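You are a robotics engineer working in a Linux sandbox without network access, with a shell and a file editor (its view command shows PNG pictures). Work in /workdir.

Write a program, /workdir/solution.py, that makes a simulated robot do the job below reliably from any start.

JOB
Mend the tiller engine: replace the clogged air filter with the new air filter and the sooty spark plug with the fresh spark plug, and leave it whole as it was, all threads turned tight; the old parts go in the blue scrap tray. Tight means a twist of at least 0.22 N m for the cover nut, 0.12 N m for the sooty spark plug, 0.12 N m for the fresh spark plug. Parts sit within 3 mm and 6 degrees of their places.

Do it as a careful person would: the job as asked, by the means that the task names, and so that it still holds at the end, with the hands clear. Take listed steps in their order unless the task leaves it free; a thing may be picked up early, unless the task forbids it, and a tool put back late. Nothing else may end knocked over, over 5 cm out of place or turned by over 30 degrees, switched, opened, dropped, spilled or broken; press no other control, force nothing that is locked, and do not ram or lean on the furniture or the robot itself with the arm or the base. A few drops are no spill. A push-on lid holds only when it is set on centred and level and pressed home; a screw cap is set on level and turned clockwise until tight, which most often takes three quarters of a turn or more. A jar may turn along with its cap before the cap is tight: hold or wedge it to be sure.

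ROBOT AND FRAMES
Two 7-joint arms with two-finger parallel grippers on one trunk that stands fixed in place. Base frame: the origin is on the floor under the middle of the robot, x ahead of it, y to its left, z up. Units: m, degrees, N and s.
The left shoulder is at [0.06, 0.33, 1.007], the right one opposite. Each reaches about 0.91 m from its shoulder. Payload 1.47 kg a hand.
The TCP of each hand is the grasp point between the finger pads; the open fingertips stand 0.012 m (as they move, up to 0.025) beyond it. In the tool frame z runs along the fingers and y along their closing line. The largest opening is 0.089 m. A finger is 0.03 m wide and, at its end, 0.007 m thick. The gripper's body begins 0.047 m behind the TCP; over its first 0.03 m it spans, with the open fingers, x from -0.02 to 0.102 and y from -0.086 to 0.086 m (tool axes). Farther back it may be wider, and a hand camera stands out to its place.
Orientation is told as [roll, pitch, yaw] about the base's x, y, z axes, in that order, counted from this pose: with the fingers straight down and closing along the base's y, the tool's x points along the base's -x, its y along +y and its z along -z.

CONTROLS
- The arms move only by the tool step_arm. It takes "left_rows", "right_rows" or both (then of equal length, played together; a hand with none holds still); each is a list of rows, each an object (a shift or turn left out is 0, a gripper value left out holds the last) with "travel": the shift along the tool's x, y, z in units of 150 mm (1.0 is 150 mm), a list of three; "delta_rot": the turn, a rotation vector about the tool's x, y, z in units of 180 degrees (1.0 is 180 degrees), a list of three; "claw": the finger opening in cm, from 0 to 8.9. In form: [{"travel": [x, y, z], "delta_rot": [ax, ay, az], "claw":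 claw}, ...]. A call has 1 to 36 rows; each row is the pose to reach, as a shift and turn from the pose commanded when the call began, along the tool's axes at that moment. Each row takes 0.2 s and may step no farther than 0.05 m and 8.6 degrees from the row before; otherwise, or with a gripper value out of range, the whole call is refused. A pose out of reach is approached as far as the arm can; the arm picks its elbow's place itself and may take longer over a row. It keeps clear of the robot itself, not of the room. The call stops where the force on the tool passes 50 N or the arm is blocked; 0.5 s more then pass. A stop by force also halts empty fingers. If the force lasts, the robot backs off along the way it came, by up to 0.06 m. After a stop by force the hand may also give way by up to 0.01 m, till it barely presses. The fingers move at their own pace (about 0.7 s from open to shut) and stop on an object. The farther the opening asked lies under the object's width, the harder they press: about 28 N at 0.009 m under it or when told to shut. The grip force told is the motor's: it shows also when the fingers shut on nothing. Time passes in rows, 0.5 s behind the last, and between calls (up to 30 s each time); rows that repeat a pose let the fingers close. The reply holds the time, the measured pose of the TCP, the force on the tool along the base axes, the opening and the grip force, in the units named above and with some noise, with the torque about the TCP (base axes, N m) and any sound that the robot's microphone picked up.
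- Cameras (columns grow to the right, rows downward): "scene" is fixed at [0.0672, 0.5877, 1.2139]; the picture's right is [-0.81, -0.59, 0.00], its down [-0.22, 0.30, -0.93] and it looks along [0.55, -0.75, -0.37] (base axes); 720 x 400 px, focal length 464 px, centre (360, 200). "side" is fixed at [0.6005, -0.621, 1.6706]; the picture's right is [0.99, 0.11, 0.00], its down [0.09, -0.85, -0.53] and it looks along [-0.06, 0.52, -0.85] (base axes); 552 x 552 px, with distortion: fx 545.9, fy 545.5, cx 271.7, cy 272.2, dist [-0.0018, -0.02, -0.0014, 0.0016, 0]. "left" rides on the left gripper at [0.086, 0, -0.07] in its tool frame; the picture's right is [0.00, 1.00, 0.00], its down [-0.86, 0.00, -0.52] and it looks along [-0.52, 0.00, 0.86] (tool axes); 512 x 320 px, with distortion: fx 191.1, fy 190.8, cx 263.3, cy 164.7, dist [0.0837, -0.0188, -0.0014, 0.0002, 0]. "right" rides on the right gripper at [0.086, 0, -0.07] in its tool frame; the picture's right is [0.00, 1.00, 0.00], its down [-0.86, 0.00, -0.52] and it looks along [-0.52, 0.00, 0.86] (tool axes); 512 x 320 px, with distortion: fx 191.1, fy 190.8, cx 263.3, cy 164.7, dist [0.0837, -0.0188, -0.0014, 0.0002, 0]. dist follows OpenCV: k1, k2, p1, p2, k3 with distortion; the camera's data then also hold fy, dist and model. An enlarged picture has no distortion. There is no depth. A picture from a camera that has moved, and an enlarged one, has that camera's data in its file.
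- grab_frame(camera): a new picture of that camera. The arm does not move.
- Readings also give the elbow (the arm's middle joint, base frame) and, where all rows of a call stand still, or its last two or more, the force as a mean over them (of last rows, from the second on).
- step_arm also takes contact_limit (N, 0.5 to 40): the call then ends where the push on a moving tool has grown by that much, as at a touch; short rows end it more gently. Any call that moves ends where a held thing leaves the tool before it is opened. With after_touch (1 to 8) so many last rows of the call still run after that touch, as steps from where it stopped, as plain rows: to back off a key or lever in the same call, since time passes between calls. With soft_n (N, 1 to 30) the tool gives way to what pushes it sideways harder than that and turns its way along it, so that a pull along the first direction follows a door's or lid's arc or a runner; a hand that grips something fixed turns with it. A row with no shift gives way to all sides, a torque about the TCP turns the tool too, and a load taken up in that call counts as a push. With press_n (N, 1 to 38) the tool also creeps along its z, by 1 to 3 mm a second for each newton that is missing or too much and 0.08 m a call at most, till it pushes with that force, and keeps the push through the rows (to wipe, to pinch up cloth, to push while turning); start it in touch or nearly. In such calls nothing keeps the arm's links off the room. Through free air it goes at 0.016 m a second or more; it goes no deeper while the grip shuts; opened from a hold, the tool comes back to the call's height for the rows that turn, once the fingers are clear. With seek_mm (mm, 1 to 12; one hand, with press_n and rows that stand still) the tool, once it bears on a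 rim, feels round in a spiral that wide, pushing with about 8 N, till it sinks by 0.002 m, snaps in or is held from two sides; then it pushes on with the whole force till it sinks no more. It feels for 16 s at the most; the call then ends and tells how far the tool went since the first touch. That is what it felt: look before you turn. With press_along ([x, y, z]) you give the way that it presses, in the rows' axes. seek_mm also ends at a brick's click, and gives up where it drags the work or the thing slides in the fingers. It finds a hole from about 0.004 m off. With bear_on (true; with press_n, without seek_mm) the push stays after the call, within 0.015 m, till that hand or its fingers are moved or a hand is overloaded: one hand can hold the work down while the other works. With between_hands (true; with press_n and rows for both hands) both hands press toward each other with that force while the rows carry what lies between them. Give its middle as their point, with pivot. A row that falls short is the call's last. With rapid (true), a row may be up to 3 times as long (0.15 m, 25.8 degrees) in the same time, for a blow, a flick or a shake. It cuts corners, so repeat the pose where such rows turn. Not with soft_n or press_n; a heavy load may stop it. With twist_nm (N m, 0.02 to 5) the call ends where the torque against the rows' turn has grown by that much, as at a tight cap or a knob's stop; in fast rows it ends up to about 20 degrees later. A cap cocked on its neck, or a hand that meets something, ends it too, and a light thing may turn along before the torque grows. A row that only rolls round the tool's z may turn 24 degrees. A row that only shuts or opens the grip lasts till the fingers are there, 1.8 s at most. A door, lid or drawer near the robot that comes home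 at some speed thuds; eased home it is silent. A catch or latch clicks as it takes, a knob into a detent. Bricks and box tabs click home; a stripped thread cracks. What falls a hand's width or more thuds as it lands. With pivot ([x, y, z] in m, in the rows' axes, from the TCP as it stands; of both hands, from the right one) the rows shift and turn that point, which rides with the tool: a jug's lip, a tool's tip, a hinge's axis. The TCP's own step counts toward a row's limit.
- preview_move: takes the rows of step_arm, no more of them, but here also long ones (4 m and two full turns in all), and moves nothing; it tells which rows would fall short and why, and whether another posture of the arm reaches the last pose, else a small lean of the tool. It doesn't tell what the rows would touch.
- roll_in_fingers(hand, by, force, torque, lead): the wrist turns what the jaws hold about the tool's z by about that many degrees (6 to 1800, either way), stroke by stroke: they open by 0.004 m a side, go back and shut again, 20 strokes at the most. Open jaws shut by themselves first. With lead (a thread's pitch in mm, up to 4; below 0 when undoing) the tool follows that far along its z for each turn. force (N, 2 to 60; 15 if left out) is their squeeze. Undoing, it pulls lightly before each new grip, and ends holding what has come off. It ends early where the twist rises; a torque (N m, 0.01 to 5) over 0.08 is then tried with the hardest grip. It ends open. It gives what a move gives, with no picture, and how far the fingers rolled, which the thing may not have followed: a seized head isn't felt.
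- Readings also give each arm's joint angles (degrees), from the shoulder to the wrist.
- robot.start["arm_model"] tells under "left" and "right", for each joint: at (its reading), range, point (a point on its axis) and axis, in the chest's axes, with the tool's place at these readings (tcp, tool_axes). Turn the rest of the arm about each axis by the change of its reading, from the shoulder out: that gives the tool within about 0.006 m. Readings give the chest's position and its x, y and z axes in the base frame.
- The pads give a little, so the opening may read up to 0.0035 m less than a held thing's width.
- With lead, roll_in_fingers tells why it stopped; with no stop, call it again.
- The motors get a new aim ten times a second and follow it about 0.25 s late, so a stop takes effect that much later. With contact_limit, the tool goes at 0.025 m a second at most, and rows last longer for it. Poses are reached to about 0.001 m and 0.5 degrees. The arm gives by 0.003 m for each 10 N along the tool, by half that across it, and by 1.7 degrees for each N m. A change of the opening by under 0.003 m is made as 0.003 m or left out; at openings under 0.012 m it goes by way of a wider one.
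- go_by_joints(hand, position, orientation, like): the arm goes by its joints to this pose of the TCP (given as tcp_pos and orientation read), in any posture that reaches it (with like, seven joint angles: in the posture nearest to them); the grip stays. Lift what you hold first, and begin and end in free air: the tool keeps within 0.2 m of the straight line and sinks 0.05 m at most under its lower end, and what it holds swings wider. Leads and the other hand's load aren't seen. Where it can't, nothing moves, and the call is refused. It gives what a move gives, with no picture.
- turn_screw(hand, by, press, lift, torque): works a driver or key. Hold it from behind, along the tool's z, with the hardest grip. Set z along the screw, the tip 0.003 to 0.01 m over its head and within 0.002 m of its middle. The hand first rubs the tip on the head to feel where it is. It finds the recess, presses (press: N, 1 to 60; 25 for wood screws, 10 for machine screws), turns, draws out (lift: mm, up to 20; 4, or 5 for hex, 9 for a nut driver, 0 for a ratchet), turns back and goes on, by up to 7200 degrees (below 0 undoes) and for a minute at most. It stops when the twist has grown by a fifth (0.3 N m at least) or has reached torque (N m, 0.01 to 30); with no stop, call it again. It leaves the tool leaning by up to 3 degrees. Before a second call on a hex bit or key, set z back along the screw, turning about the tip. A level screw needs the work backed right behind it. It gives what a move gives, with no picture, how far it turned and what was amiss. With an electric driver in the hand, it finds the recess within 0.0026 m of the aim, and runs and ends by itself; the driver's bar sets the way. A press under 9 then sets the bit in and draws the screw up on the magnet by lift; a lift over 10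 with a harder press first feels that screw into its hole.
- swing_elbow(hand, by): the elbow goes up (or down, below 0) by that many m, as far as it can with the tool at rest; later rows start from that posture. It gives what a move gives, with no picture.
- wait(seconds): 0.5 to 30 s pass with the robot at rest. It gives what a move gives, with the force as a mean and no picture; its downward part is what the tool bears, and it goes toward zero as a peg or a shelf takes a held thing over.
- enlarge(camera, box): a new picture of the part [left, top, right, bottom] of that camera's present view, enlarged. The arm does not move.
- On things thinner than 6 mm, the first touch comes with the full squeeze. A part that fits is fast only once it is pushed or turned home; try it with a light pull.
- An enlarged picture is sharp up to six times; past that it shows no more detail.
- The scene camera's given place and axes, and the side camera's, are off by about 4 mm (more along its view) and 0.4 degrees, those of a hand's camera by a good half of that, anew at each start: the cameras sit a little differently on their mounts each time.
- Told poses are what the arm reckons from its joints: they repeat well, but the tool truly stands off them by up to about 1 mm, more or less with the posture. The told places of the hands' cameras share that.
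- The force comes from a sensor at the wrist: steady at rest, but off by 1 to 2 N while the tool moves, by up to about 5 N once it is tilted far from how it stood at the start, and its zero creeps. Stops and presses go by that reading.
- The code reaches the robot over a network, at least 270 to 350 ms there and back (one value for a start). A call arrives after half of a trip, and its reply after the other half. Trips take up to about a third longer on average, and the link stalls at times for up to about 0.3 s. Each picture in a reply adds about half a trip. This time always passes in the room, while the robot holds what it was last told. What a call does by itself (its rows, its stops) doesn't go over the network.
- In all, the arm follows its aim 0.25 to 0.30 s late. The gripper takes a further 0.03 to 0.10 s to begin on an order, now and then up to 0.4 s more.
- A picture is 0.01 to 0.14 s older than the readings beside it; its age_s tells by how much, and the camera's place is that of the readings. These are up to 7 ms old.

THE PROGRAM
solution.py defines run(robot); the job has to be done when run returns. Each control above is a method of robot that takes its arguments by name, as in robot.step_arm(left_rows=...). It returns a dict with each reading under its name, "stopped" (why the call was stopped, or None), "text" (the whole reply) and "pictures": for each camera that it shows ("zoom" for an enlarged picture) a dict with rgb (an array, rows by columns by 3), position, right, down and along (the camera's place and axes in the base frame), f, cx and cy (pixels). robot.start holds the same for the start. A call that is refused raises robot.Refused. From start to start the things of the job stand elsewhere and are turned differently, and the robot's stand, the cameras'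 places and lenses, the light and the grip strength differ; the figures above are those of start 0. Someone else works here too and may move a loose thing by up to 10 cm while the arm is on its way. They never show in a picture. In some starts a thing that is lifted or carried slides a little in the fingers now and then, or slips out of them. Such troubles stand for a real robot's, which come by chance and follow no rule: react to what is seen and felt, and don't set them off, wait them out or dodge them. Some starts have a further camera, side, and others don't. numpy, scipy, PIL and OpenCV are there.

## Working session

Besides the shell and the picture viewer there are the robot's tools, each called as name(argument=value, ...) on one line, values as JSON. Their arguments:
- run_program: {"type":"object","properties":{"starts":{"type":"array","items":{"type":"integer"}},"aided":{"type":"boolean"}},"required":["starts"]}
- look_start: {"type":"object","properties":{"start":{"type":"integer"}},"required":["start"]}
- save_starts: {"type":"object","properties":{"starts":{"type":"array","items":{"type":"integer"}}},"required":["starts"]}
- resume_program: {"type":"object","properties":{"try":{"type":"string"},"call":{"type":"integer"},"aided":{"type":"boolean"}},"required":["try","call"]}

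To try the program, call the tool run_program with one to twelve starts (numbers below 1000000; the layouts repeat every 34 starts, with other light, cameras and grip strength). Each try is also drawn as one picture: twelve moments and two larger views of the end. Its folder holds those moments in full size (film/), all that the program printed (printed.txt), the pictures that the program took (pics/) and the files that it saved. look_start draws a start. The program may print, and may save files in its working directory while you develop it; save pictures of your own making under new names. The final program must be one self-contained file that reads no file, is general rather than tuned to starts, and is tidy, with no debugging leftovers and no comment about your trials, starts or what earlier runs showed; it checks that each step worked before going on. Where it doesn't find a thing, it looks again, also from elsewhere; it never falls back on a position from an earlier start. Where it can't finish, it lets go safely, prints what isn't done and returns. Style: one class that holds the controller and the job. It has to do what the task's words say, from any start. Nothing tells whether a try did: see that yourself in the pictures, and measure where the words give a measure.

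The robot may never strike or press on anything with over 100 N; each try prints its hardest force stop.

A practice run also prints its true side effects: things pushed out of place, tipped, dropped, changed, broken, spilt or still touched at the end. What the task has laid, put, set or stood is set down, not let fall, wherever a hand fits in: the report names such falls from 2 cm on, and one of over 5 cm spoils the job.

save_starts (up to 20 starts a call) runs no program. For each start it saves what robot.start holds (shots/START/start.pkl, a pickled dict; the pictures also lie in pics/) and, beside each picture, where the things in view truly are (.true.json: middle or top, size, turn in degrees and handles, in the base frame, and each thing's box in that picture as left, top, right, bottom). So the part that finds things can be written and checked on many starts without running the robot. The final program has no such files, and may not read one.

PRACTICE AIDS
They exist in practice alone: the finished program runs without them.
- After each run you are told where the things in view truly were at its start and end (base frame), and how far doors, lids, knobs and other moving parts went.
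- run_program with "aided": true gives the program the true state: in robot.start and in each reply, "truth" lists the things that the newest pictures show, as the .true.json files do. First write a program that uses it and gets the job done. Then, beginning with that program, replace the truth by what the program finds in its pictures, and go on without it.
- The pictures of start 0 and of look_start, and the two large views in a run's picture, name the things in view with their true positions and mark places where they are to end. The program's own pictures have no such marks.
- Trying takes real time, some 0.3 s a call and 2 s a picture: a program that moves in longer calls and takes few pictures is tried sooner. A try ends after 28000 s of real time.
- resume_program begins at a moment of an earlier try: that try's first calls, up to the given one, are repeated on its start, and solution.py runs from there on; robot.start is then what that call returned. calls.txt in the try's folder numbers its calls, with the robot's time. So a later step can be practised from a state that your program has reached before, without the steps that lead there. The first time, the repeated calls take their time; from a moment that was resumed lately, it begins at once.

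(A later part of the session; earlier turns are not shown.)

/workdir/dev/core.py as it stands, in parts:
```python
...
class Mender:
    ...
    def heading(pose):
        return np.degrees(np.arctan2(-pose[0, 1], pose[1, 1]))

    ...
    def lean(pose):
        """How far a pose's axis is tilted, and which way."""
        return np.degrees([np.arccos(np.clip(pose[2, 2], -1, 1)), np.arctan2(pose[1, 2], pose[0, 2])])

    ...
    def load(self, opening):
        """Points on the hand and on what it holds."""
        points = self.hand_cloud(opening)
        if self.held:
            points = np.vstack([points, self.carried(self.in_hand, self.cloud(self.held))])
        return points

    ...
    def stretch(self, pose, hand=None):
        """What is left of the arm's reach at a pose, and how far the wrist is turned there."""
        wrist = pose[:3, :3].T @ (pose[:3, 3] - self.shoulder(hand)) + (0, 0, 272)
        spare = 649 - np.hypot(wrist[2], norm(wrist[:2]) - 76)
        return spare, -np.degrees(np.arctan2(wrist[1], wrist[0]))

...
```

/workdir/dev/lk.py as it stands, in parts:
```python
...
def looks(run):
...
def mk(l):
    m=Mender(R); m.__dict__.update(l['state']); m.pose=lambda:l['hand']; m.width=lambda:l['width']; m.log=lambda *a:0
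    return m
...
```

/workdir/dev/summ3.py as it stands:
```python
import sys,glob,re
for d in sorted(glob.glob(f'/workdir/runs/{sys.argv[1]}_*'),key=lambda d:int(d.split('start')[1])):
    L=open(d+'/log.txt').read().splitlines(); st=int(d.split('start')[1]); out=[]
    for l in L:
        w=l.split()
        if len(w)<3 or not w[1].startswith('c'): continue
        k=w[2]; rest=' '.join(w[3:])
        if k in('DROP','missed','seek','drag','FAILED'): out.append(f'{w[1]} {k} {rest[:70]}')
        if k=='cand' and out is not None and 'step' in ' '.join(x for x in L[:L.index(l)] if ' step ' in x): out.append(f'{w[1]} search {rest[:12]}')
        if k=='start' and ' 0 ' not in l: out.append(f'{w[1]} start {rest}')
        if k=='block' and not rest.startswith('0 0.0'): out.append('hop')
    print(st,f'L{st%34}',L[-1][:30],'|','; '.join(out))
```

run_program(starts=[36,39,55,41,42,43,44,49,50,51,52,54], aided=true)

```text
start 36: the program ran to its end; ended at 839 s after 495 calls; force stops 0; side effects: te plug old was dropped, not set down; picture: runs/027_start36/film.png
truly, at the start (base frame, m): new air filter middle [0.735, -0.227, 0.764], turned 100.0 degrees; air cleaner cover middle [0.6, -0.132, 0.865], turned -90.0 degrees; fresh spark plug middle [0.706, -0.149, 0.749], turned -75.0 degrees; cover nut middle [0.6, -0.132, 0.909], turned -90.0 degrees; sooty spark plug middle [0.6, -0.012, 0.895], turned -90.0 degrees; blue scrap tray top [0.61, 0.22, 0.744], turned -90.0 degrees
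truly, at the end (base frame, m): new air filter middle [0.601, -0.132, 0.856], turned 112.0 degrees; air cleaner cover middle [0.601, -0.132, 0.865], turned -79.0 degrees; fresh spark plug middle [0.706, -0.149, 0.749], turned -75.0 degrees; cover nut middle [0.6, -0.132, 0.909], turned 72.0 degrees; clogged air filter middle [0.641, 0.166, 0.768], turned -60.0 degrees; sooty spark plug middle [0.606, 0.087, 0.752], turned -143.0 degrees; blue scrap tray top [0.61, 0.22, 0.744], turned -90.0 degrees
Stopped: the sooty plug could not be gripped.
Not done: scrap the sooty plug.
Not done: fit the fresh plug.

start 39: the program ran to its end; ended at 402 s after 218 calls; force stops 0; side effects: te filter old was dropped, not set down; picture: runs/027_start39/film.png
truly, at the start (base frame, m): new air filter middle [0.569, -0.28, 0.764], turned -43.0 degrees; air cleaner cover middle [0.7, -0.232, 0.865], turned -90.0 degrees; fresh spark plug middle [0.711, -0.316, 0.749], turned -14.0 degrees; cover nut middle [0.7, -0.232, 0.909], turned -90.0 degrees; sooty spark plug middle [0.7, -0.112, 0.895], turned -90.0 degrees; blue scrap tray top [0.71, 0.12, 0.744], turned -90.0 degrees
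truly, at the end (base frame, m): new air filter middle [0.561, -0.297, 0.764], turned -40.0 degrees; air cleaner cover middle [0.629, -0.298, 0.777], turned 172.0 degrees; fresh spark plug middle [0.711, -0.316, 0.749], turned -14.0 degrees; cover nut middle [0.608, -0.422, 0.75], turned 20.0 degrees; sooty spark plug middle [0.7, -0.112, 0.895], turned -90.0 degrees; blue scrap tray top [0.71, 0.12, 0.744], turned -90.0 degrees
Stopped: the clogged filter is nowhere to be seen.
Not done: scrap the clogged filter.
Not done: fit the new filter.
Not done: fit the cover.
Not done: fit the cover nut.
Not done: scrap the sooty plug.
Not done: fit the fresh plug.

start 55: the program ran to its end; ended at 344 s after 201 calls; force stops 0; side effects: none; picture: runs/027_start55/film.png
truly, at the start (base frame, m): new air filter middle [0.757, -0.249, 0.764], turned 121.0 degrees; air cleaner cover middle [0.6, -0.132, 0.865], turned -90.0 degrees; fresh spark plug middle [0.486, -0.098, 0.749], turned -7.0 degrees; cover nut middle [0.6, -0.132, 0.909], turned -90.0 degrees; sooty spark plug middle [0.6, -0.012, 0.895], turned -90.0 degrees; blue scrap tray top [0.61, 0.22, 0.744], turned -90.0 degrees
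truly, at the end (base frame, m): new air filter middle [0.757, -0.249, 0.764], turned 121.0 degrees; air cleaner cover middle [0.471, -0.382, 0.773], turned -112.0 degrees; fresh spark plug middle [0.486, -0.098, 0.749], turned -7.0 degrees; cover nut middle [0.591, -0.402, 0.75], turned 168.0 degrees; clogged air filter middle [0.463, -0.202, 0.768], turned -163.0 degrees; sooty spark plug middle [0.6, -0.012, 0.895], turned -90.0 degrees; blue scrap tray top [0.61, 0.22, 0.744], turned -90.0 degrees
Stopped: no clear way for the hand.
Not done: scrap the clogged filter.
Not done: fit the new filter.
Not done: fit the cover.
Not done: fit the cover nut.
Not done: scrap the sooty plug.
Not done: fit the fresh plug.

start 41: the program ran to its end; ended at 1034 s after 609 calls; force stops 0; side effects: te plug old was dropped, not set down; picture: runs/027_start41/film.png
truly, at the start (base frame, m): new air filter middle [0.646, -0.163, 0.764], turned 65.0 degrees; air cleaner cover middle [0.6, -0.032, 0.865], turned -90.0 degrees; fresh spark plug middle [0.682, -0.086, 0.749], turned -62.0 degrees; cover nut middle [0.6, -0.032, 0.909], turned -90.0 degrees; sooty spark plug middle [0.6, 0.088, 0.895], turned -90.0 degrees; blue scrap tray top [0.61, 0.32, 0.744], turned -90.0 degrees
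truly, at the end (base frame, m): new air filter middle [0.601, -0.032, 0.856], turned 80.0 degrees; air cleaner cover middle [0.6, -0.031, 0.865], turned -94.0 degrees; fresh spark plug middle [0.6, 0.088, 0.895], turned 8.0 degrees; cover nut middle [0.6, -0.032, 0.909], turned 53.0 degrees; sooty spark plug middle [0.584, 0.316, 0.753], turned -176.0 degrees; blue scrap tray top [0.61, 0.32, 0.744], turned -90.0 degrees
The engine is mended.

start 42: the program ran to its end; ended at 367 s after 198 calls; force stops 0; side effects: te filter old was dropped, not set down; picture: runs/027_start42/film.png
truly, at the start (base frame, m): new air filter middle [0.766, -0.09, 0.764], turned -17.0 degrees; air cleaner cover middle [0.6, -0.032, 0.865], turned -90.0 degrees; fresh spark plug middle [0.478, -0.197, 0.749], turned -136.0 degrees; cover nut middle [0.6, -0.032, 0.909], turned -90.0 degrees; sooty spark plug middle [0.6, 0.088, 0.895], turned -90.0 degrees; blue scrap tray top [0.61, 0.32, 0.744], turned -90.0 degrees
truly, at the end (base frame, m): new air filter middle [0.766, -0.09, 0.764], turned -17.0 degrees; air cleaner cover middle [0.618, -0.301, 0.773], turned -103.0 degrees; fresh spark plug middle [0.478, -0.197, 0.749], turned -136.0 degrees; cover nut middle [0.6, -0.187, 0.75], turned -119.0 degrees; clogged air filter middle [0.883, 0.498, 0.764], turned -73.0 degrees; sooty spark plug middle [0.6, 0.088, 0.895], turned -90.0 degrees; blue scrap tray top [0.61, 0.32, 0.744], turned -90.0 degrees
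Stopped: no way to take the clogged filter.
Not done: scrap the clogged filter.
Not done: fit the new filter.
Not done: fit the cover.
Not done: fit the cover nut.
Not done: scrap the sooty plug.
Not done: fit the fresh plug.

start 43: the program ran to its end; ended at 465 s after 262 calls; force stops 0; side effects: none; picture: runs/027_start43/film.png
truly, at the start (base frame, m): new air filter middle [0.657, -0.174, 0.764], turned -148.0 degrees; air cleaner cover middle [0.6, -0.032, 0.865], turned -90.0 degrees; fresh spark plug middle [0.447, -0.149, 0.749], turned -110.0 degrees; cover nut middle [0.6, -0.032, 0.909], turned -90.0 degrees; sooty spark plug middle [0.6, 0.088, 0.895], turned -90.0 degrees; blue scrap tray top [0.61, 0.32, 0.744], turned -90.0 degrees
truly, at the end (base frame, m): new air filter middle [0.601, -0.032, 0.856], turned -134.0 degrees; air cleaner cover middle [0.86, -0.592, 0.777], turned 26.0 degrees; fresh spark plug middle [0.447, -0.149, 0.749], turned -110.0 degrees; cover nut middle [0.599, -0.144, 0.75], turned -83.0 degrees; clogged air filter middle [0.625, 0.261, 0.768], turned -108.0 degrees; sooty spark plug middle [0.6, 0.088, 0.895], turned -90.0 degrees; blue scrap tray top [0.61, 0.32, 0.744], turned -90.0 degrees
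Stopped: no way to take the cover.
Not done: fit the cover.
Not done: fit the cover nut.
Not done: scrap the sooty plug.
Not done: fit the fresh plug.

start 44: the program ran to its end; ended at 365 s after 207 calls; force stops 0; side effects: te filter old on the floor; te filter old was dropped, not set down; picture: runs/027_start44/film.png
truly, at the start (base frame, m): new air filter middle [0.638, -0.231, 0.764], turned -66.0 degrees; air cleaner cover middle [0.6, -0.132, 0.865], turned -90.0 degrees; fresh spark plug middle [0.472, -0.241, 0.749], turned -20.0 degrees; cover nut middle [0.6, -0.132, 0.909], turned -90.0 degrees; sooty spark plug middle [0.6, -0.012, 0.895], turned -90.0 degrees; blue scrap tray top [0.61, 0.22, 0.744], turned -90.0 degrees
truly, at the end (base frame, m): new air filter middle [0.638, -0.231, 0.764], turned -66.0 degrees; air cleaner cover middle [0.582, -0.447, 0.773], turned -108.0 degrees; fresh spark plug middle [0.472, -0.241, 0.749], turned -20.0 degrees; cover nut middle [0.598, -0.24, 0.75], turned -86.0 degrees; sooty spark plug middle [0.6, -0.012, 0.895], turned -90.0 degrees; blue scrap tray top [0.61, 0.22, 0.744], turned -90.0 degrees
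Stopped: the clogged filter is nowhere to be seen.
Not done: scrap the clogged filter.
Not done: fit the new filter.
Not done: fit the cover.
Not done: fit the cover nut.
Not done: scrap the sooty plug.
Not done: fit the fresh plug.

start 49: the program ran to its end; ended at 359 s after 204 calls; force stops 0; side effects: te filter old on the floor; te filter old was dropped, not set down; picture: runs/027_start49/film.png
truly, at the start (base frame, m): new air filter middle [0.733, -0.224, 0.764], turned -171.0 degrees; air cleaner cover middle [0.6, -0.132, 0.865], turned -90.0 degrees; fresh spark plug middle [0.699, -0.31, 0.749], turned -160.0 degrees; cover nut middle [0.6, -0.132, 0.909], turned -90.0 degrees; sooty spark plug middle [0.6, -0.012, 0.895], turned -90.0 degrees; blue scrap tray top [0.61, 0.22, 0.744], turned -90.0 degrees
truly, at the end (base frame, m): new air filter middle [0.733, -0.224, 0.764], turned -171.0 degrees; air cleaner cover middle [0.593, -0.402, 0.773], turned -113.0 degrees; fresh spark plug middle [0.699, -0.31, 0.749], turned -160.0 degrees; cover nut middle [0.596, -0.283, 0.75], turned -119.0 degrees; sooty spark plug middle [0.6, -0.012, 0.895], turned -90.0 degrees; blue scrap tray top [0.61, 0.22, 0.744], turned -90.0 degrees
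Stopped: the clogged filter is nowhere to be seen.
Not done: scrap the clogged filter.
Not done: fit the new filter.
Not done: fit the cover.
Not done: fit the cover nut.
Not done: scrap the sooty plug.
Not done: fit the fresh plug.

start 50: the program ran to its end; ended at 373 s after 208 calls; force stops 0; side effects: te filter old was dropped, not set down; picture: runs/027_start50/film.png
truly, at the start (base frame, m): new air filter middle [0.621, -0.276, 0.764], turned 94.0 degrees; air cleaner cover middle [0.6, -0.032, 0.865], turned -90.0 degrees; fresh spark plug middle [0.468, -0.1, 0.749], turned 18.0 degrees; cover nut middle [0.6, -0.032, 0.909], turned -90.0 degrees; sooty spark plug middle [0.6, 0.088, 0.895], turned -90.0 degrees; blue scrap tray top [0.61, 0.32, 0.744], turned -90.0 degrees
truly, at the end (base frame, m): new air filter middle [0.621, -0.276, 0.764], turned 94.0 degrees; air cleaner cover middle [0.974, -0.311, 0.777], turned 31.0 degrees; fresh spark plug middle [0.468, -0.1, 0.749], turned 18.0 degrees; cover nut middle [0.506, -0.218, 0.75], turned -148.0 degrees; clogged air filter middle [0.704, 0.002, 0.764], turned 73.0 degrees; sooty spark plug middle [0.6, 0.088, 0.895], turned -90.0 degrees; blue scrap tray top [0.61, 0.32, 0.744], turned -90.0 degrees
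Stopped: no way to take the clogged filter.
Not done: scrap the clogged filter.
Not done: fit the new filter.
Not done: fit the cover.
Not done: fit the cover nut.
Not done: scrap the sooty plug.
Not done: fit the fresh plug.

start 51: the program ran to its end; ended at 364 s after 189 calls; force stops 0; side effects: te cover on the floor; picture: runs/027_start51/film.png
truly, at the start (base frame, m): new air filter middle [0.462, -0.052, 0.764], turned 173.0 degrees; air cleaner cover middle [0.6, -0.082, 0.865], turned -90.0 degrees; fresh spark plug middle [0.699, -0.204, 0.749], turned -95.0 degrees; cover nut middle [0.6, -0.082, 0.909], turned -90.0 degrees; sooty spark plug middle [0.6, 0.038, 0.895], turned -90.0 degrees; blue scrap tray top [0.61, 0.27, 0.744], turned -90.0 degrees
truly, at the end (base frame, m): new air filter middle [0.462, -0.052, 0.764], turned 173.0 degrees; air cleaner cover middle [-0.239, -0.159, 0.037], turned 46.0 degrees; fresh spark plug middle [0.699, -0.204, 0.749], turned -95.0 degrees; cover nut middle [0.594, -0.352, 0.75], turned 175.0 degrees; clogged air filter middle [0.6, -0.082, 0.856], turned -90.0 degrees; sooty spark plug middle [0.6, 0.038, 0.895], turned -90.0 degrees; blue scrap tray top [0.61, 0.27, 0.744], turned -90.0 degrees
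Stopped: the cover is nowhere to be seen.
Not done: put aside the cover.
Not done: scrap the clogged filter.
Not done: fit the new filter.
Not done: fit the cover.
Not done: fit the cover nut.
Not done: scrap the sooty plug.
Not done: fit the fresh plug.

start 52: the program ran to its end; ended at 475 s after 307 calls; force stops 0; side effects: none; picture: runs/027_start52/film.png
truly, at the start (base frame, m): new air filter middle [0.486, -0.061, 0.764], turned -45.0 degrees; air cleaner cover middle [0.6, -0.032, 0.865], turned -90.0 degrees; fresh spark plug middle [0.679, -0.264, 0.749], turned -65.0 degrees; cover nut middle [0.6, -0.032, 0.909], turned -90.0 degrees; sooty spark plug middle [0.6, 0.088, 0.895], turned -90.0 degrees; blue scrap tray top [0.61, 0.32, 0.744], turned -90.0 degrees
truly, at the end (base frame, m): new air filter middle [0.599, -0.032, 0.887], turned -95.0 degrees; air cleaner cover middle [0.491, -0.21, 0.777], turned 156.0 degrees; fresh spark plug middle [0.679, -0.264, 0.749], turned -65.0 degrees; cover nut middle [0.553, -0.302, 0.75], turned -180.0 degrees; sooty spark plug middle [0.6, 0.088, 0.895], turned -90.0 degrees; blue scrap tray top [0.61, 0.32, 0.744], turned -90.0 degrees
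Stopped: the new filter is never where it was seen.
Not done: fit the new filter.
Not done: fit the cover.
Not done: fit the cover nut.
Not done: scrap the sooty plug.
Not done: fit the fresh plug.

start 54: the program ran to its end; ended at 480 s after 293 calls; force stops 0; side effects: te nut is still touched; picture: runs/027_start54/film.png
truly, at the start (base frame, m): new air filter middle [0.569, -0.447, 0.764], turned -48.0 degrees; air cleaner cover middle [0.6, -0.182, 0.865], turned -90.0 degrees; fresh spark plug middle [0.687, -0.382, 0.749], turned 164.0 degrees; cover nut middle [0.6, -0.182, 0.909], turned -90.0 degrees; sooty spark plug middle [0.6, -0.062, 0.895], turned -90.0 degrees; blue scrap tray top [0.61, 0.17, 0.744], turned -90.0 degrees
truly, at the end (base frame, m): new air filter middle [0.6, -0.182, 0.856], turned -29.0 degrees; air cleaner cover middle [0.601, -0.181, 0.866], turned -90.0 degrees; fresh spark plug middle [0.687, -0.382, 0.749], turned 164.0 degrees; cover nut middle [0.575, -0.453, 0.75], turned 167.0 degrees; sooty spark plug middle [0.6, -0.062, 0.895], turned -90.0 degrees; blue scrap tray top [0.61, 0.17, 0.744], turned -90.0 degrees
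Stopped: no clear way for the hand.
Not done: fit the cover nut.
Not done: scrap the sooty plug.
Not done: fit the fresh plug.
The hand is not clear: cover nut.
```

```bash
cd /workdir; grep -H "DROP" runs/0{1,2}[0-6]_*/log.txt runs/01[7-9]_*/log.txt 2>/dev/null | sed 's/runs\///; s/\/log.txt//' | sort -u | cut -c1-120; ls runs | cut -c1-3 | uniq -c | tr '\n' ' '; echo; python dev/summ3.py 027 | cut -c1-420
```

```text
019_start3:296 c188 DROP new filter at [ 658.44 -182.14  943.  ] stopped in row 11 (right hand): the held thing left the
020_start10:286 c177 DROP new filter at [ 637.86 -230.74  928.6 ] stopped in row 6 (right hand): the held thing left the
020_start21:687 c399 DROP fresh plug at [ 547.84 -266.76  754.62] stopped in row 3 (right hand): the held thing left the
020_start26:308 c197 DROP cover at [ 511.48 -368.24  941.6 ] stopped in row 7 (right hand): the held thing left the tool
020_start5:312 c205 DROP cover at [ 570.19 -482.08  885.  ] stopped in row 5 (right hand): the held thing left the tool;
024_start36:210 c131 DROP cover nut [ 594.07 -372.49  940.23]
024_start39:296 c167 DROP cover [ 697.64 -501.79  840.2 ]
024_start46:694 c394 DROP fresh plug [ 480.79 -105.46  866.84]
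024_start55:306 c185 DROP new filter [ 616.08 -147.15  943.  ]
      1 003       1 004       1 005       1 006       1 007       1 008       1 009       1 010       1 011       1 012       1 013       1 014       1 015       1 016       6 017       3 018      12 019      12 020       2 021       1 022      12 023      12 024       6 025       5 026      12 027 
36 L2 839 c495 END | c129 DROP cover nut [ 596.82 -256.54 939.43]; c133 search cover nut [0; c148 DROP cover [ 593.57 -402.12 943.6 ]; c152 search cover [2.7, ; c186 DROP new filter [ 732.66 -228.36 808.11]; c190 search new filter [; c267 DROP cover nut [ 590.23 -402.49 799.7 ]; c271 search cover nut [0; c424 DROP sooty plug [611.81 125.44 905.91]; c428 search sooty plug [; c445 missed sooty plug True 24.1 [-1.01 0.3
39 L5 402 c218 END | c150 DROP cover nut [ 603.63 -432.22 915.6 ]; c154 search cover nut [0; c169 DROP cover [ 651.14 -349.08 943.8 ]; c173 search cover [1.61,; c189 DROP clogged filter [696.45 -59.97 969.79]; c193 search clogged filt; c198 search clogged filt; c202 search clogged filt; c206 search clogged filt; c210 search clogged filt; c214 search clogged filt; c216 FAILED the clogged filter is nowhere to be seen t
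41 L7 1034 c609 END | c142 DROP cover nut [599.61 -77.91 940.86]; c146 search cover nut [0; c161 DROP cover [ 595.52 -301.08 753.8 ]; c165 search cover [2.57,; c198 DROP new filter [ 646.96 -163.91 945.31]; c202 search new filter [; c252 DROP cover nut [605.85 -69.99 920.5 ]; c256 search cover nut [0; c449 DROP sooty plug [622.95 297.31 907.9 ]; c453 search sooty plug [; c460 search sooty plug [; c487 DROP fresh plug
42 L8 366 c198 END | c138 DROP cover nut [ 599.25 -199.87 939.46]; c142 search cover nut [0; c171 DROP clogged filter [607.42 244.04 937.68]; c175 search clogged filt; c179 search clogged filt; c183 search clogged filt; c188 search clogged filt; c194 search clogged filt; c196 FAILED no way to take the clogged filter ution.py", line 1395, in armed_do; c196 FAILED no way to take the clogged filter ution.py", line 1395,
43 L9 465 c262 END | c135 DROP cover nut [ 596.95 -155.84 939.26]; c139 search cover nut [0; c152 DROP cover [600.05 -32.1 875.4 ]; c156 search cover [1.55,; c182 DROP clogged filter [599.75 -33.13 906.9 ]; c186 search clogged filt; c239 DROP cover [ 597.1 -166.44 943.6 ]; c243 search cover [1.57,; c250 search cover [0.89,; c256 search cover [1.2, ; c260 FAILED no way to take the cover File "solution.py", line 1395, 
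44 L10 365 c207 END | c144 DROP cover nut [ 597.13 -255.16 940.03]; c148 search cover nut [1; c163 DROP cover [ 592.47 -401.19 849.2 ]; c167 search cover [2.57,; c182 DROP clogged filter [619.98 111.1 969.63]; c188 search clogged filt; c194 search clogged filt; c198 search clogged filt; c203 search clogged filt; c205 FAILED the clogged filter is nowhere to be seen try: do(s, step, name); c205 FAILED the clogged filte
49 L15 359 c204 END | c142 DROP cover nut [ 595.48 -300.12 938.73]; c146 search cover nut [0; c173 DROP clogged filter [624.4 150.65 935.78]; c177 search clogged filt; c182 search clogged filt; c187 search clogged filt; c192 search clogged filt; c196 search clogged filt; c200 search clogged filt; c202 FAILED the clogged filter is nowhere to be seen try: do(s, step, name); c202 FAILED the clogged filter is nowhere to 
50 L16 373 c208 END | c143 DROP cover nut [ 498.58 -230.95 914.96]; c147 search cover nut [0; c162 DROP cover [ 561.41 -118.64 943.2 ]; c166 search cover [1.54,; c173 search cover [1.02,; c180 search cover [1.38,; c198 DROP clogged filter [600.9 104.04 969.33]; c202 search clogged filt; c206 FAILED no way to take the clogged filter ution.py", line 1395, in armed_do; c206 FAILED no way to take the clogged filter ution
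51 L17 364 c189 END | c151 DROP cover [ 487.54 -304.29 944.01]; c155 search cover [0.73,; c160 search cover [0.8, ; c165 search cover [1.01,; c172 search cover [0.67,; c176 search cover [1.26,; c183 search cover [1.49,; c187 FAILED the cover is nowhere to be seen med_do; c187 FAILED the cover is nowhere to be seen med_do
52 L18 475 c307 END | c158 DROP cover [ 521.01 -164.27 943. ]; c162 search cover [1.91,; c205 DROP new filter [601.3 -32.27 919.6 ]; c209 search new filter [; c218 search new filter [; c248 search new filter [; c256 search new filter [; c264 search new filter [; c272 search new filter [; c280 search new filter [; c288 search new filter [; c296 search new filter [; c304 search new filter [; c305 FAILED the new filter 
54 L20 480 c293 END | c173 DROP cover [ 600.45 -181.89 896.7 ]; c177 search cover [1.42,; c228 DROP new filter [ 599.32 -182.16 918.1 ]; c232 search new filter [; c290 FAILED no clear way for the hand per().do(step, name); c290 FAILED no clear way for the hand per().do(step, name)
55 L21 344 c201 END | c178 DROP clogged filter [607.89 -29.66 967.98]; c182 search clogged filt; c193 FAILED no clear way for the hand e); c193 FAILED no clear way for the hand e)
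```

```bash
cd /workdir; sed -n '163,170p' runs/024_start39/calls.txt | cut -c1-400; ls runs/024_start39 runs/024_start39/film; grep -n -A3 "c16[0-9] " runs/024_start39/log.txt | cut -c1-200 | head -20; for r in 019_start3 020_start10 020_start21 020_start26 020_start5 024_start36 024_start46 024_start55; do echo == $r; grep -A3 DROP runs/$r/log.txt | cut -c1-260; done
```

```text
163 287.4 s step_arm
164 289.4 s step_arm
165 291.8 s step_arm
166 292.5 s preview_move
167 295.8 s step_arm
168 297.0 s step_arm
169 297.4 s preview_move
170 299.2 s step_arm
runs/024_start39:
calls.txt
film
film.png
log.txt
looks.pkl
pics
printed.txt
solution.py
state0.pkl
state1.pkl
state2.pkl
state3.pkl
state4.pkl

runs/024_start39/film:
00_0s.png
01_28s.png
02_49s.png
03_79s.png
04_102s.png
05_130s.png
06_157s.png
07_197s.png
08_244s.png
09_303s.png
10_355s.png
11_431s.png
26:281 c160   see cover 2.06 at [ 702. -232.  866.] h 92 shift 0.8 err [-1.6 -0.3] yaw -90.0
27:296 c167 DROP cover [ 697.64 -501.79  840.2 ]
28-299 c171  cand cover [1.44, 1.34, 0.94, 0.69]
29-299 c172   see cover 1.08 at [ 758. -320.  774.] h 0 shift 9.9 err [-10.8  -1.4] yaw -41.0
30-299 c173   see cover 1.09 at [ 755. -314.  774.] h 0 shift 17.8 err [-8.2 -6.6] yaw -41.0
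== 019_start3
296 c188 DROP new filter at [ 658.44 -182.14  943.  ] stopped in row 11 (right hand): the held thing left the tool; the commanded pose is now the measured one
301 c196   lies [0.683, -0.242, 0.764] 178.0 0
321 c210 held travel new filter off [-0.2  0.1 -0.1] tilt 0 0 w 56.1 g 26.9
337 c216 slip_on new filter -0.1
== 020_start10
286 c177 DROP new filter at [ 637.86 -230.74  928.6 ] stopped in row 6 (right hand): the held thing left the tool; the commanded pose is now the measured one
292 c185   lies [0.635, -0.231, 0.764] -66.0 0
309 c197 held travel new filter off [-0.8 -0.6 -1.4] tilt 0 0 w 54.3 g 27.8
322 c201 slip_on new filter -0.1
== 020_start21
687 c399 DROP fresh plug at [ 547.84 -266.76  754.62] stopped in row 3 (right hand): the held thing left the tool; the commanded pose is now the measured one
694 c407   lies [0.556, -0.263, 0.789] 166.0 19
694 c407 FAILED   ~~~~~~~~~~~~~~~~~~~^^
  File "solution.py", line 762, in stand_in_block
== 020_start26
308 c197 DROP cover at [ 511.48 -368.24  941.6 ] stopped in row 7 (right hand): the held thing left the tool; the commanded pose is now the measured one
314 c205   lies [0.508, -0.371, 0.773] -97.0 0
332 c218 held travel cover off [0.1 0.  1.2] tilt 0 0 w 43.7 g 27.8
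344 c221 slip_on cover -0.4
== 020_start5
312 c205 DROP cover at [ 570.19 -482.08  885.  ] stopped in row 5 (right hand): the held thing left the tool; the commanded pose is now the measured one
318 c213   lies [0.572, -0.47, 0.773] -99.0 0
336 c227 held travel cover off [ 0.2 -0.7  1.1] tilt 0 0 w 43.5 g 27.6
348 c231 slip_on cover -0.3
== 024_start36
210 c131 DROP cover nut [ 594.07 -372.49  940.23]
214 c135  cand cover nut [0.72, 0.13, 0.13, 0.09]
214 c136   see cover nut 2.14 at [ 592. -354.  750.] h 154 shift 1.8 err [1.6 0.1] yaw 155.0
214 c136 step 1 cover
== 024_start46
694 c394 DROP fresh plug [ 480.79 -105.46  866.84]
698 c398  cand fresh plug [0.65, 0.63, 0.53, 0.29]
698 c399   see fresh plug 1.15 at [429. -68. 750.] h -34 shift 10.5 err [0.5 1.3] yaw 133.0
698 c400   see fresh plug 1.15 at [429. -68. 750.] h -35 shift 16.4 err [0.8 1.4] yaw 133.0
== 024_start55
306 c185 DROP new filter [ 616.08 -147.15  943.  ]
310 c189  cand new filter [0.95, 0.51, 0.31, 0.31]
310 c190   see new filter 0.36 at [ 761. -478.  764.] h 0 shift 2.6 err [-1.2  6.6] yaw -160.0
310 c191   see new filter 0.17 at [ 746. -437.  764.] h 0 shift 1.6 err [ 14.1 -33.9] yaw -160.0
```

```bash
cd /workdir; for s in 54 55 36; do echo == $s; grep -v "rests" runs/027_start$s/log.txt | grep -E "^[0-9]+ c|preview" | tail -14 | cut -c1-230; done; grep -A14 FAILED runs/027_start54/log.txt | head -20 | cut -c1-200
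```

```text
== 54
419 c256   see new filter 1.92 at [ 600. -181.  856.] h 91 shift 1.0 err [-0.4 -1.2] yaw -29.0 tilt 0
419 c256 step 4 cover
424 c260   see cover 2.09 at [ 475. -412.  773.] h 0 shift 0.0 err [-2.5 -0.9] yaw -115.0 tilt 0
450 c272 slip_on cover 9.9
452 c276   see cover 1.16 at [ 602. -179.  865.] h 91 shift 3.0 err [-0.9 -1.6] yaw -90.0 tilt 0
452 c276 step 5 cover nut
459 c280   see cover nut 2.08 at [ 472. -253.  750.] h 52 shift 0.9 err [-0.7 -1. ] yaw 52.0 tilt 0
   preview: right hand would fall short: row 16, 17, 18, 19, 20, 21, 22 (row 16: joint 7 at its end (1 is at the shoulder); short by 0.002 m and 88.0 degrees; another posture of the arm reaches the last pose)
   preview: right hand would fall short: row 16, 17, 18, 19, 20, 21 (row 16: joint 7 at its end (1 is at the shoulder); short by 0.002 m and 90.0 degrees; another posture of the arm reaches the last pose)
   preview: right hand would fall short: row 16, 17, 18, 19 (row 16: joint 7 at its end (1 is at the shoulder); short by 0.003 m and 93.0 degrees; another posture of the arm reaches the last pose)
   preview: right hand would fall short: row 31, 32, 33, 34 (row 31: joint 7 at its end (1 is at the shoulder); short by 0.002 m and 102.0 degrees; another posture of the arm reaches the last pose)
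470 c290 FAILED no clear way for the hand per().do(step, name)
470 c290 FAILED no clear way for the hand per().do(step, name)
480 c293 END
== 55
249 c149   see cover nut 2.15 at [ 591. -403.  749.] h -12 shift 0.3 err [-0.3  0.8] yaw 168.0 tilt 0
249 c149 step 1 cover
255 c153   see cover 1.79 at [ 602. -132.  865.] h 90 shift 1.3 err [-1.6  0.1] yaw -90.0 tilt 0
278 c167   see cover 1.8 at [ 473. -383.  773.] h 68 shift 1.6 err [-1.5  1.2] yaw -112.0 tilt 0
278 c167 step 2 clogged filter
285 c171   see clogged filter 1.65 at [ 601. -132.  855.] h 90 shift 0.9 err [-0.7  0.4] yaw -90.0 tilt 0
301 c178 DROP clogged filter [607.89 -29.66 967.98]
305 c182  cand clogged filter [1.89, 0.54, 0.54, 0.37]
305 c183   see clogged filter 2.12 at [416.  80. 767.] h [ 90. -70.] shift 2.8 err [ 2.  -1.6] yaw -160.0 tilt 90
315 c187   see clogged filter 1.93 at [419.  76. 767.] h [ 90. 109.] shift 4.6 err [-0.6  2.2] yaw -160.0 tilt 90
326 c193 FAILED no clear way for the hand e)
326 c193 FAILED no clear way for the hand e)
   preview: right hand would fall short: row 27, 28, 29 (row 27: joint 7 at its end (1 is at the shoulder); short by 0.002 m and 43.0 degrees; another posture of the arm reaches the last pose)
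344 c201 END
== 36
741 c430   see sooty plug 0.71 at [393.  89. 749.] h [ 98. -79.] shift 8.3 err [215.9  -2. ] yaw -145.0 tilt 87
741 c431   see sooty plug 0.66 at [389.  95. 749.] h [ 98. -73.] shift 37.7 err [219.8  -8.5] yaw -145.0 tilt 87
741 c432   see sooty plug 0.8 at [398. 141. 749.] h [ 98. -92.] shift 7.5 err [211.4 -54.3] yaw -145.0 tilt 87
756 c436   see sooty plug 1.35 at [606.  89. 749.] h [ 98. -56.] shift 0.5 err [ 2.8 -2.2] yaw -145.0 tilt 87
773 c445 missed sooty plug True 24.1 [-1.01  0.32  1.23]
776 c450   see sooty plug 1.35 at [604.  92. 749.] h [ 98. -55.] shift 3.4 err [ 2.7 -3. ] yaw -145.0 tilt 87
793 c461 missed sooty plug True 24.4 [-0.07 -0.46  0.11]
796 c466   see sooty plug 1.36 at [604.  90. 749.] h [ 98. -57.] shift 1.7 err [ 3.2 -3.4] yaw -147.0 tilt 87
813 c477 missed sooty plug True 24.4 [ 0.1  -0.19  1.15]
816 c482   see sooty plug 1.29 at [603.  90. 749.] h [ 98. -55.] shift 1.1 err [ 2.8 -2.6] yaw -145.0 tilt 87
833 c492 missed sooty plug True 24.4 [0.56 0.74 1.93]
834 c493 FAILED the sooty plug could not be gripped Traceback (most recent call last):
834 c493 FAILED the sooty plug could not be gripped work
839 c495 END
470 c290 FAILED no clear way for the hand per().do(step, name)
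                                  ~~~~~~~~~~^^^^^^^^^^^^
  File "solution.py", line 1284, in do
    if step(name):
       ~~~~^^^^^^
  File "solution.py", line 1274, in fit
    self.screw_in()
    ~~~~~~~~~~~~~^^
  File "solution.py", line 786, in screw_in
    home = self.over_seat((WRIST_TURN, 120, 90, 60))
  File "solution.py", line 781, in over_seat
    return self.raised(self.travel(pose for pose in poses if self.within_reach(pose, 160)), -rise)
                       ~~~~~~~~~~~^^^^^^^^^^^^^^^^^^^^^^^^^^^^^^^^^^^^^^^^^^^^^^^^^^^^^^^^
  File "solution.py", line 411, in travel
    raise RuntimeError('no clear way for the hand')
--
470 c290 FAILED no clear way for the hand per().do(step, name)
                                  ~~~~~~~~~~^^^^^^^^^^^^
  File "solution.py", line 1284, in do
    if step(name):
```

```bash
cd /workdir/dev; export OMP_NUM_THREADS=1; python - <<'E'
from lk import *
L=looks('027_start54')
for l in L[-8:]:
    m=mk(l); m.reading={'chest position':[0,0,1.007]}
    print(l['call'],l['name'],l['hand'][:3,3].round(),round(m.heading(l['hand'])),m.lean(l['hand']).round(),np.round(m.stretch(l['hand'])))
E
sed -n '276,293p' ../runs/027_start54/calls.txt; python - <<'E'
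import pickle
s=pickle.load(open('/workdir/shots/0/start.pkl','rb'))
for j in s['arm_model']['right']['joints'] if 'joints' in s['arm_model']['right'] else s['arm_model']['right']: print(j)
E
```

```text
219 new filter [ 566. -446.  818.] -15 [  0. -15.] [197.  -2.]
233 new filter [ 529. -195. 1043.] 16 [  18. -164.] [221.  -0.]
234 new filter [ 529. -195. 1043.] 16 [  18. -164.] [221.  -0.]
238 new filter [ 600. -500.  818.] -15 [  0. -60.] [151.   2.]
256 new filter [ 599. -182.  911.] 18 [   0. -162.] [135.   2.]
260 cover [ 476. -413.  851.] -11 [  0. 169.] [282.   0.]
276 cover [ 600. -182.  954.] 12 [   0. -168.] [120.  -4.]
280 cover nut [ 472. -252.  797.] -128 [0. 0.] [ 300. -139.]
276 453.0 s enlarge
277 453.8 s preview_move
278 459.4 s step_arm
279 459.7 s grab_frame
280 460.2 s enlarge
281 462.8 s step_arm
282 463.8 s step_arm
283 464.9 s step_arm
284 465.9 s step_arm
285 468.8 s step_arm
286 470.2 s step_arm
287 470.8 s preview_move
288 471.5 s preview_move
289 472.1 s preview_move
290 472.7 s preview_move
291 473.5 s preview_move
292 478.3 s step_arm
293 479.8 s step_arm
at
range
point
axis
slides
tcp
tool_axes
```

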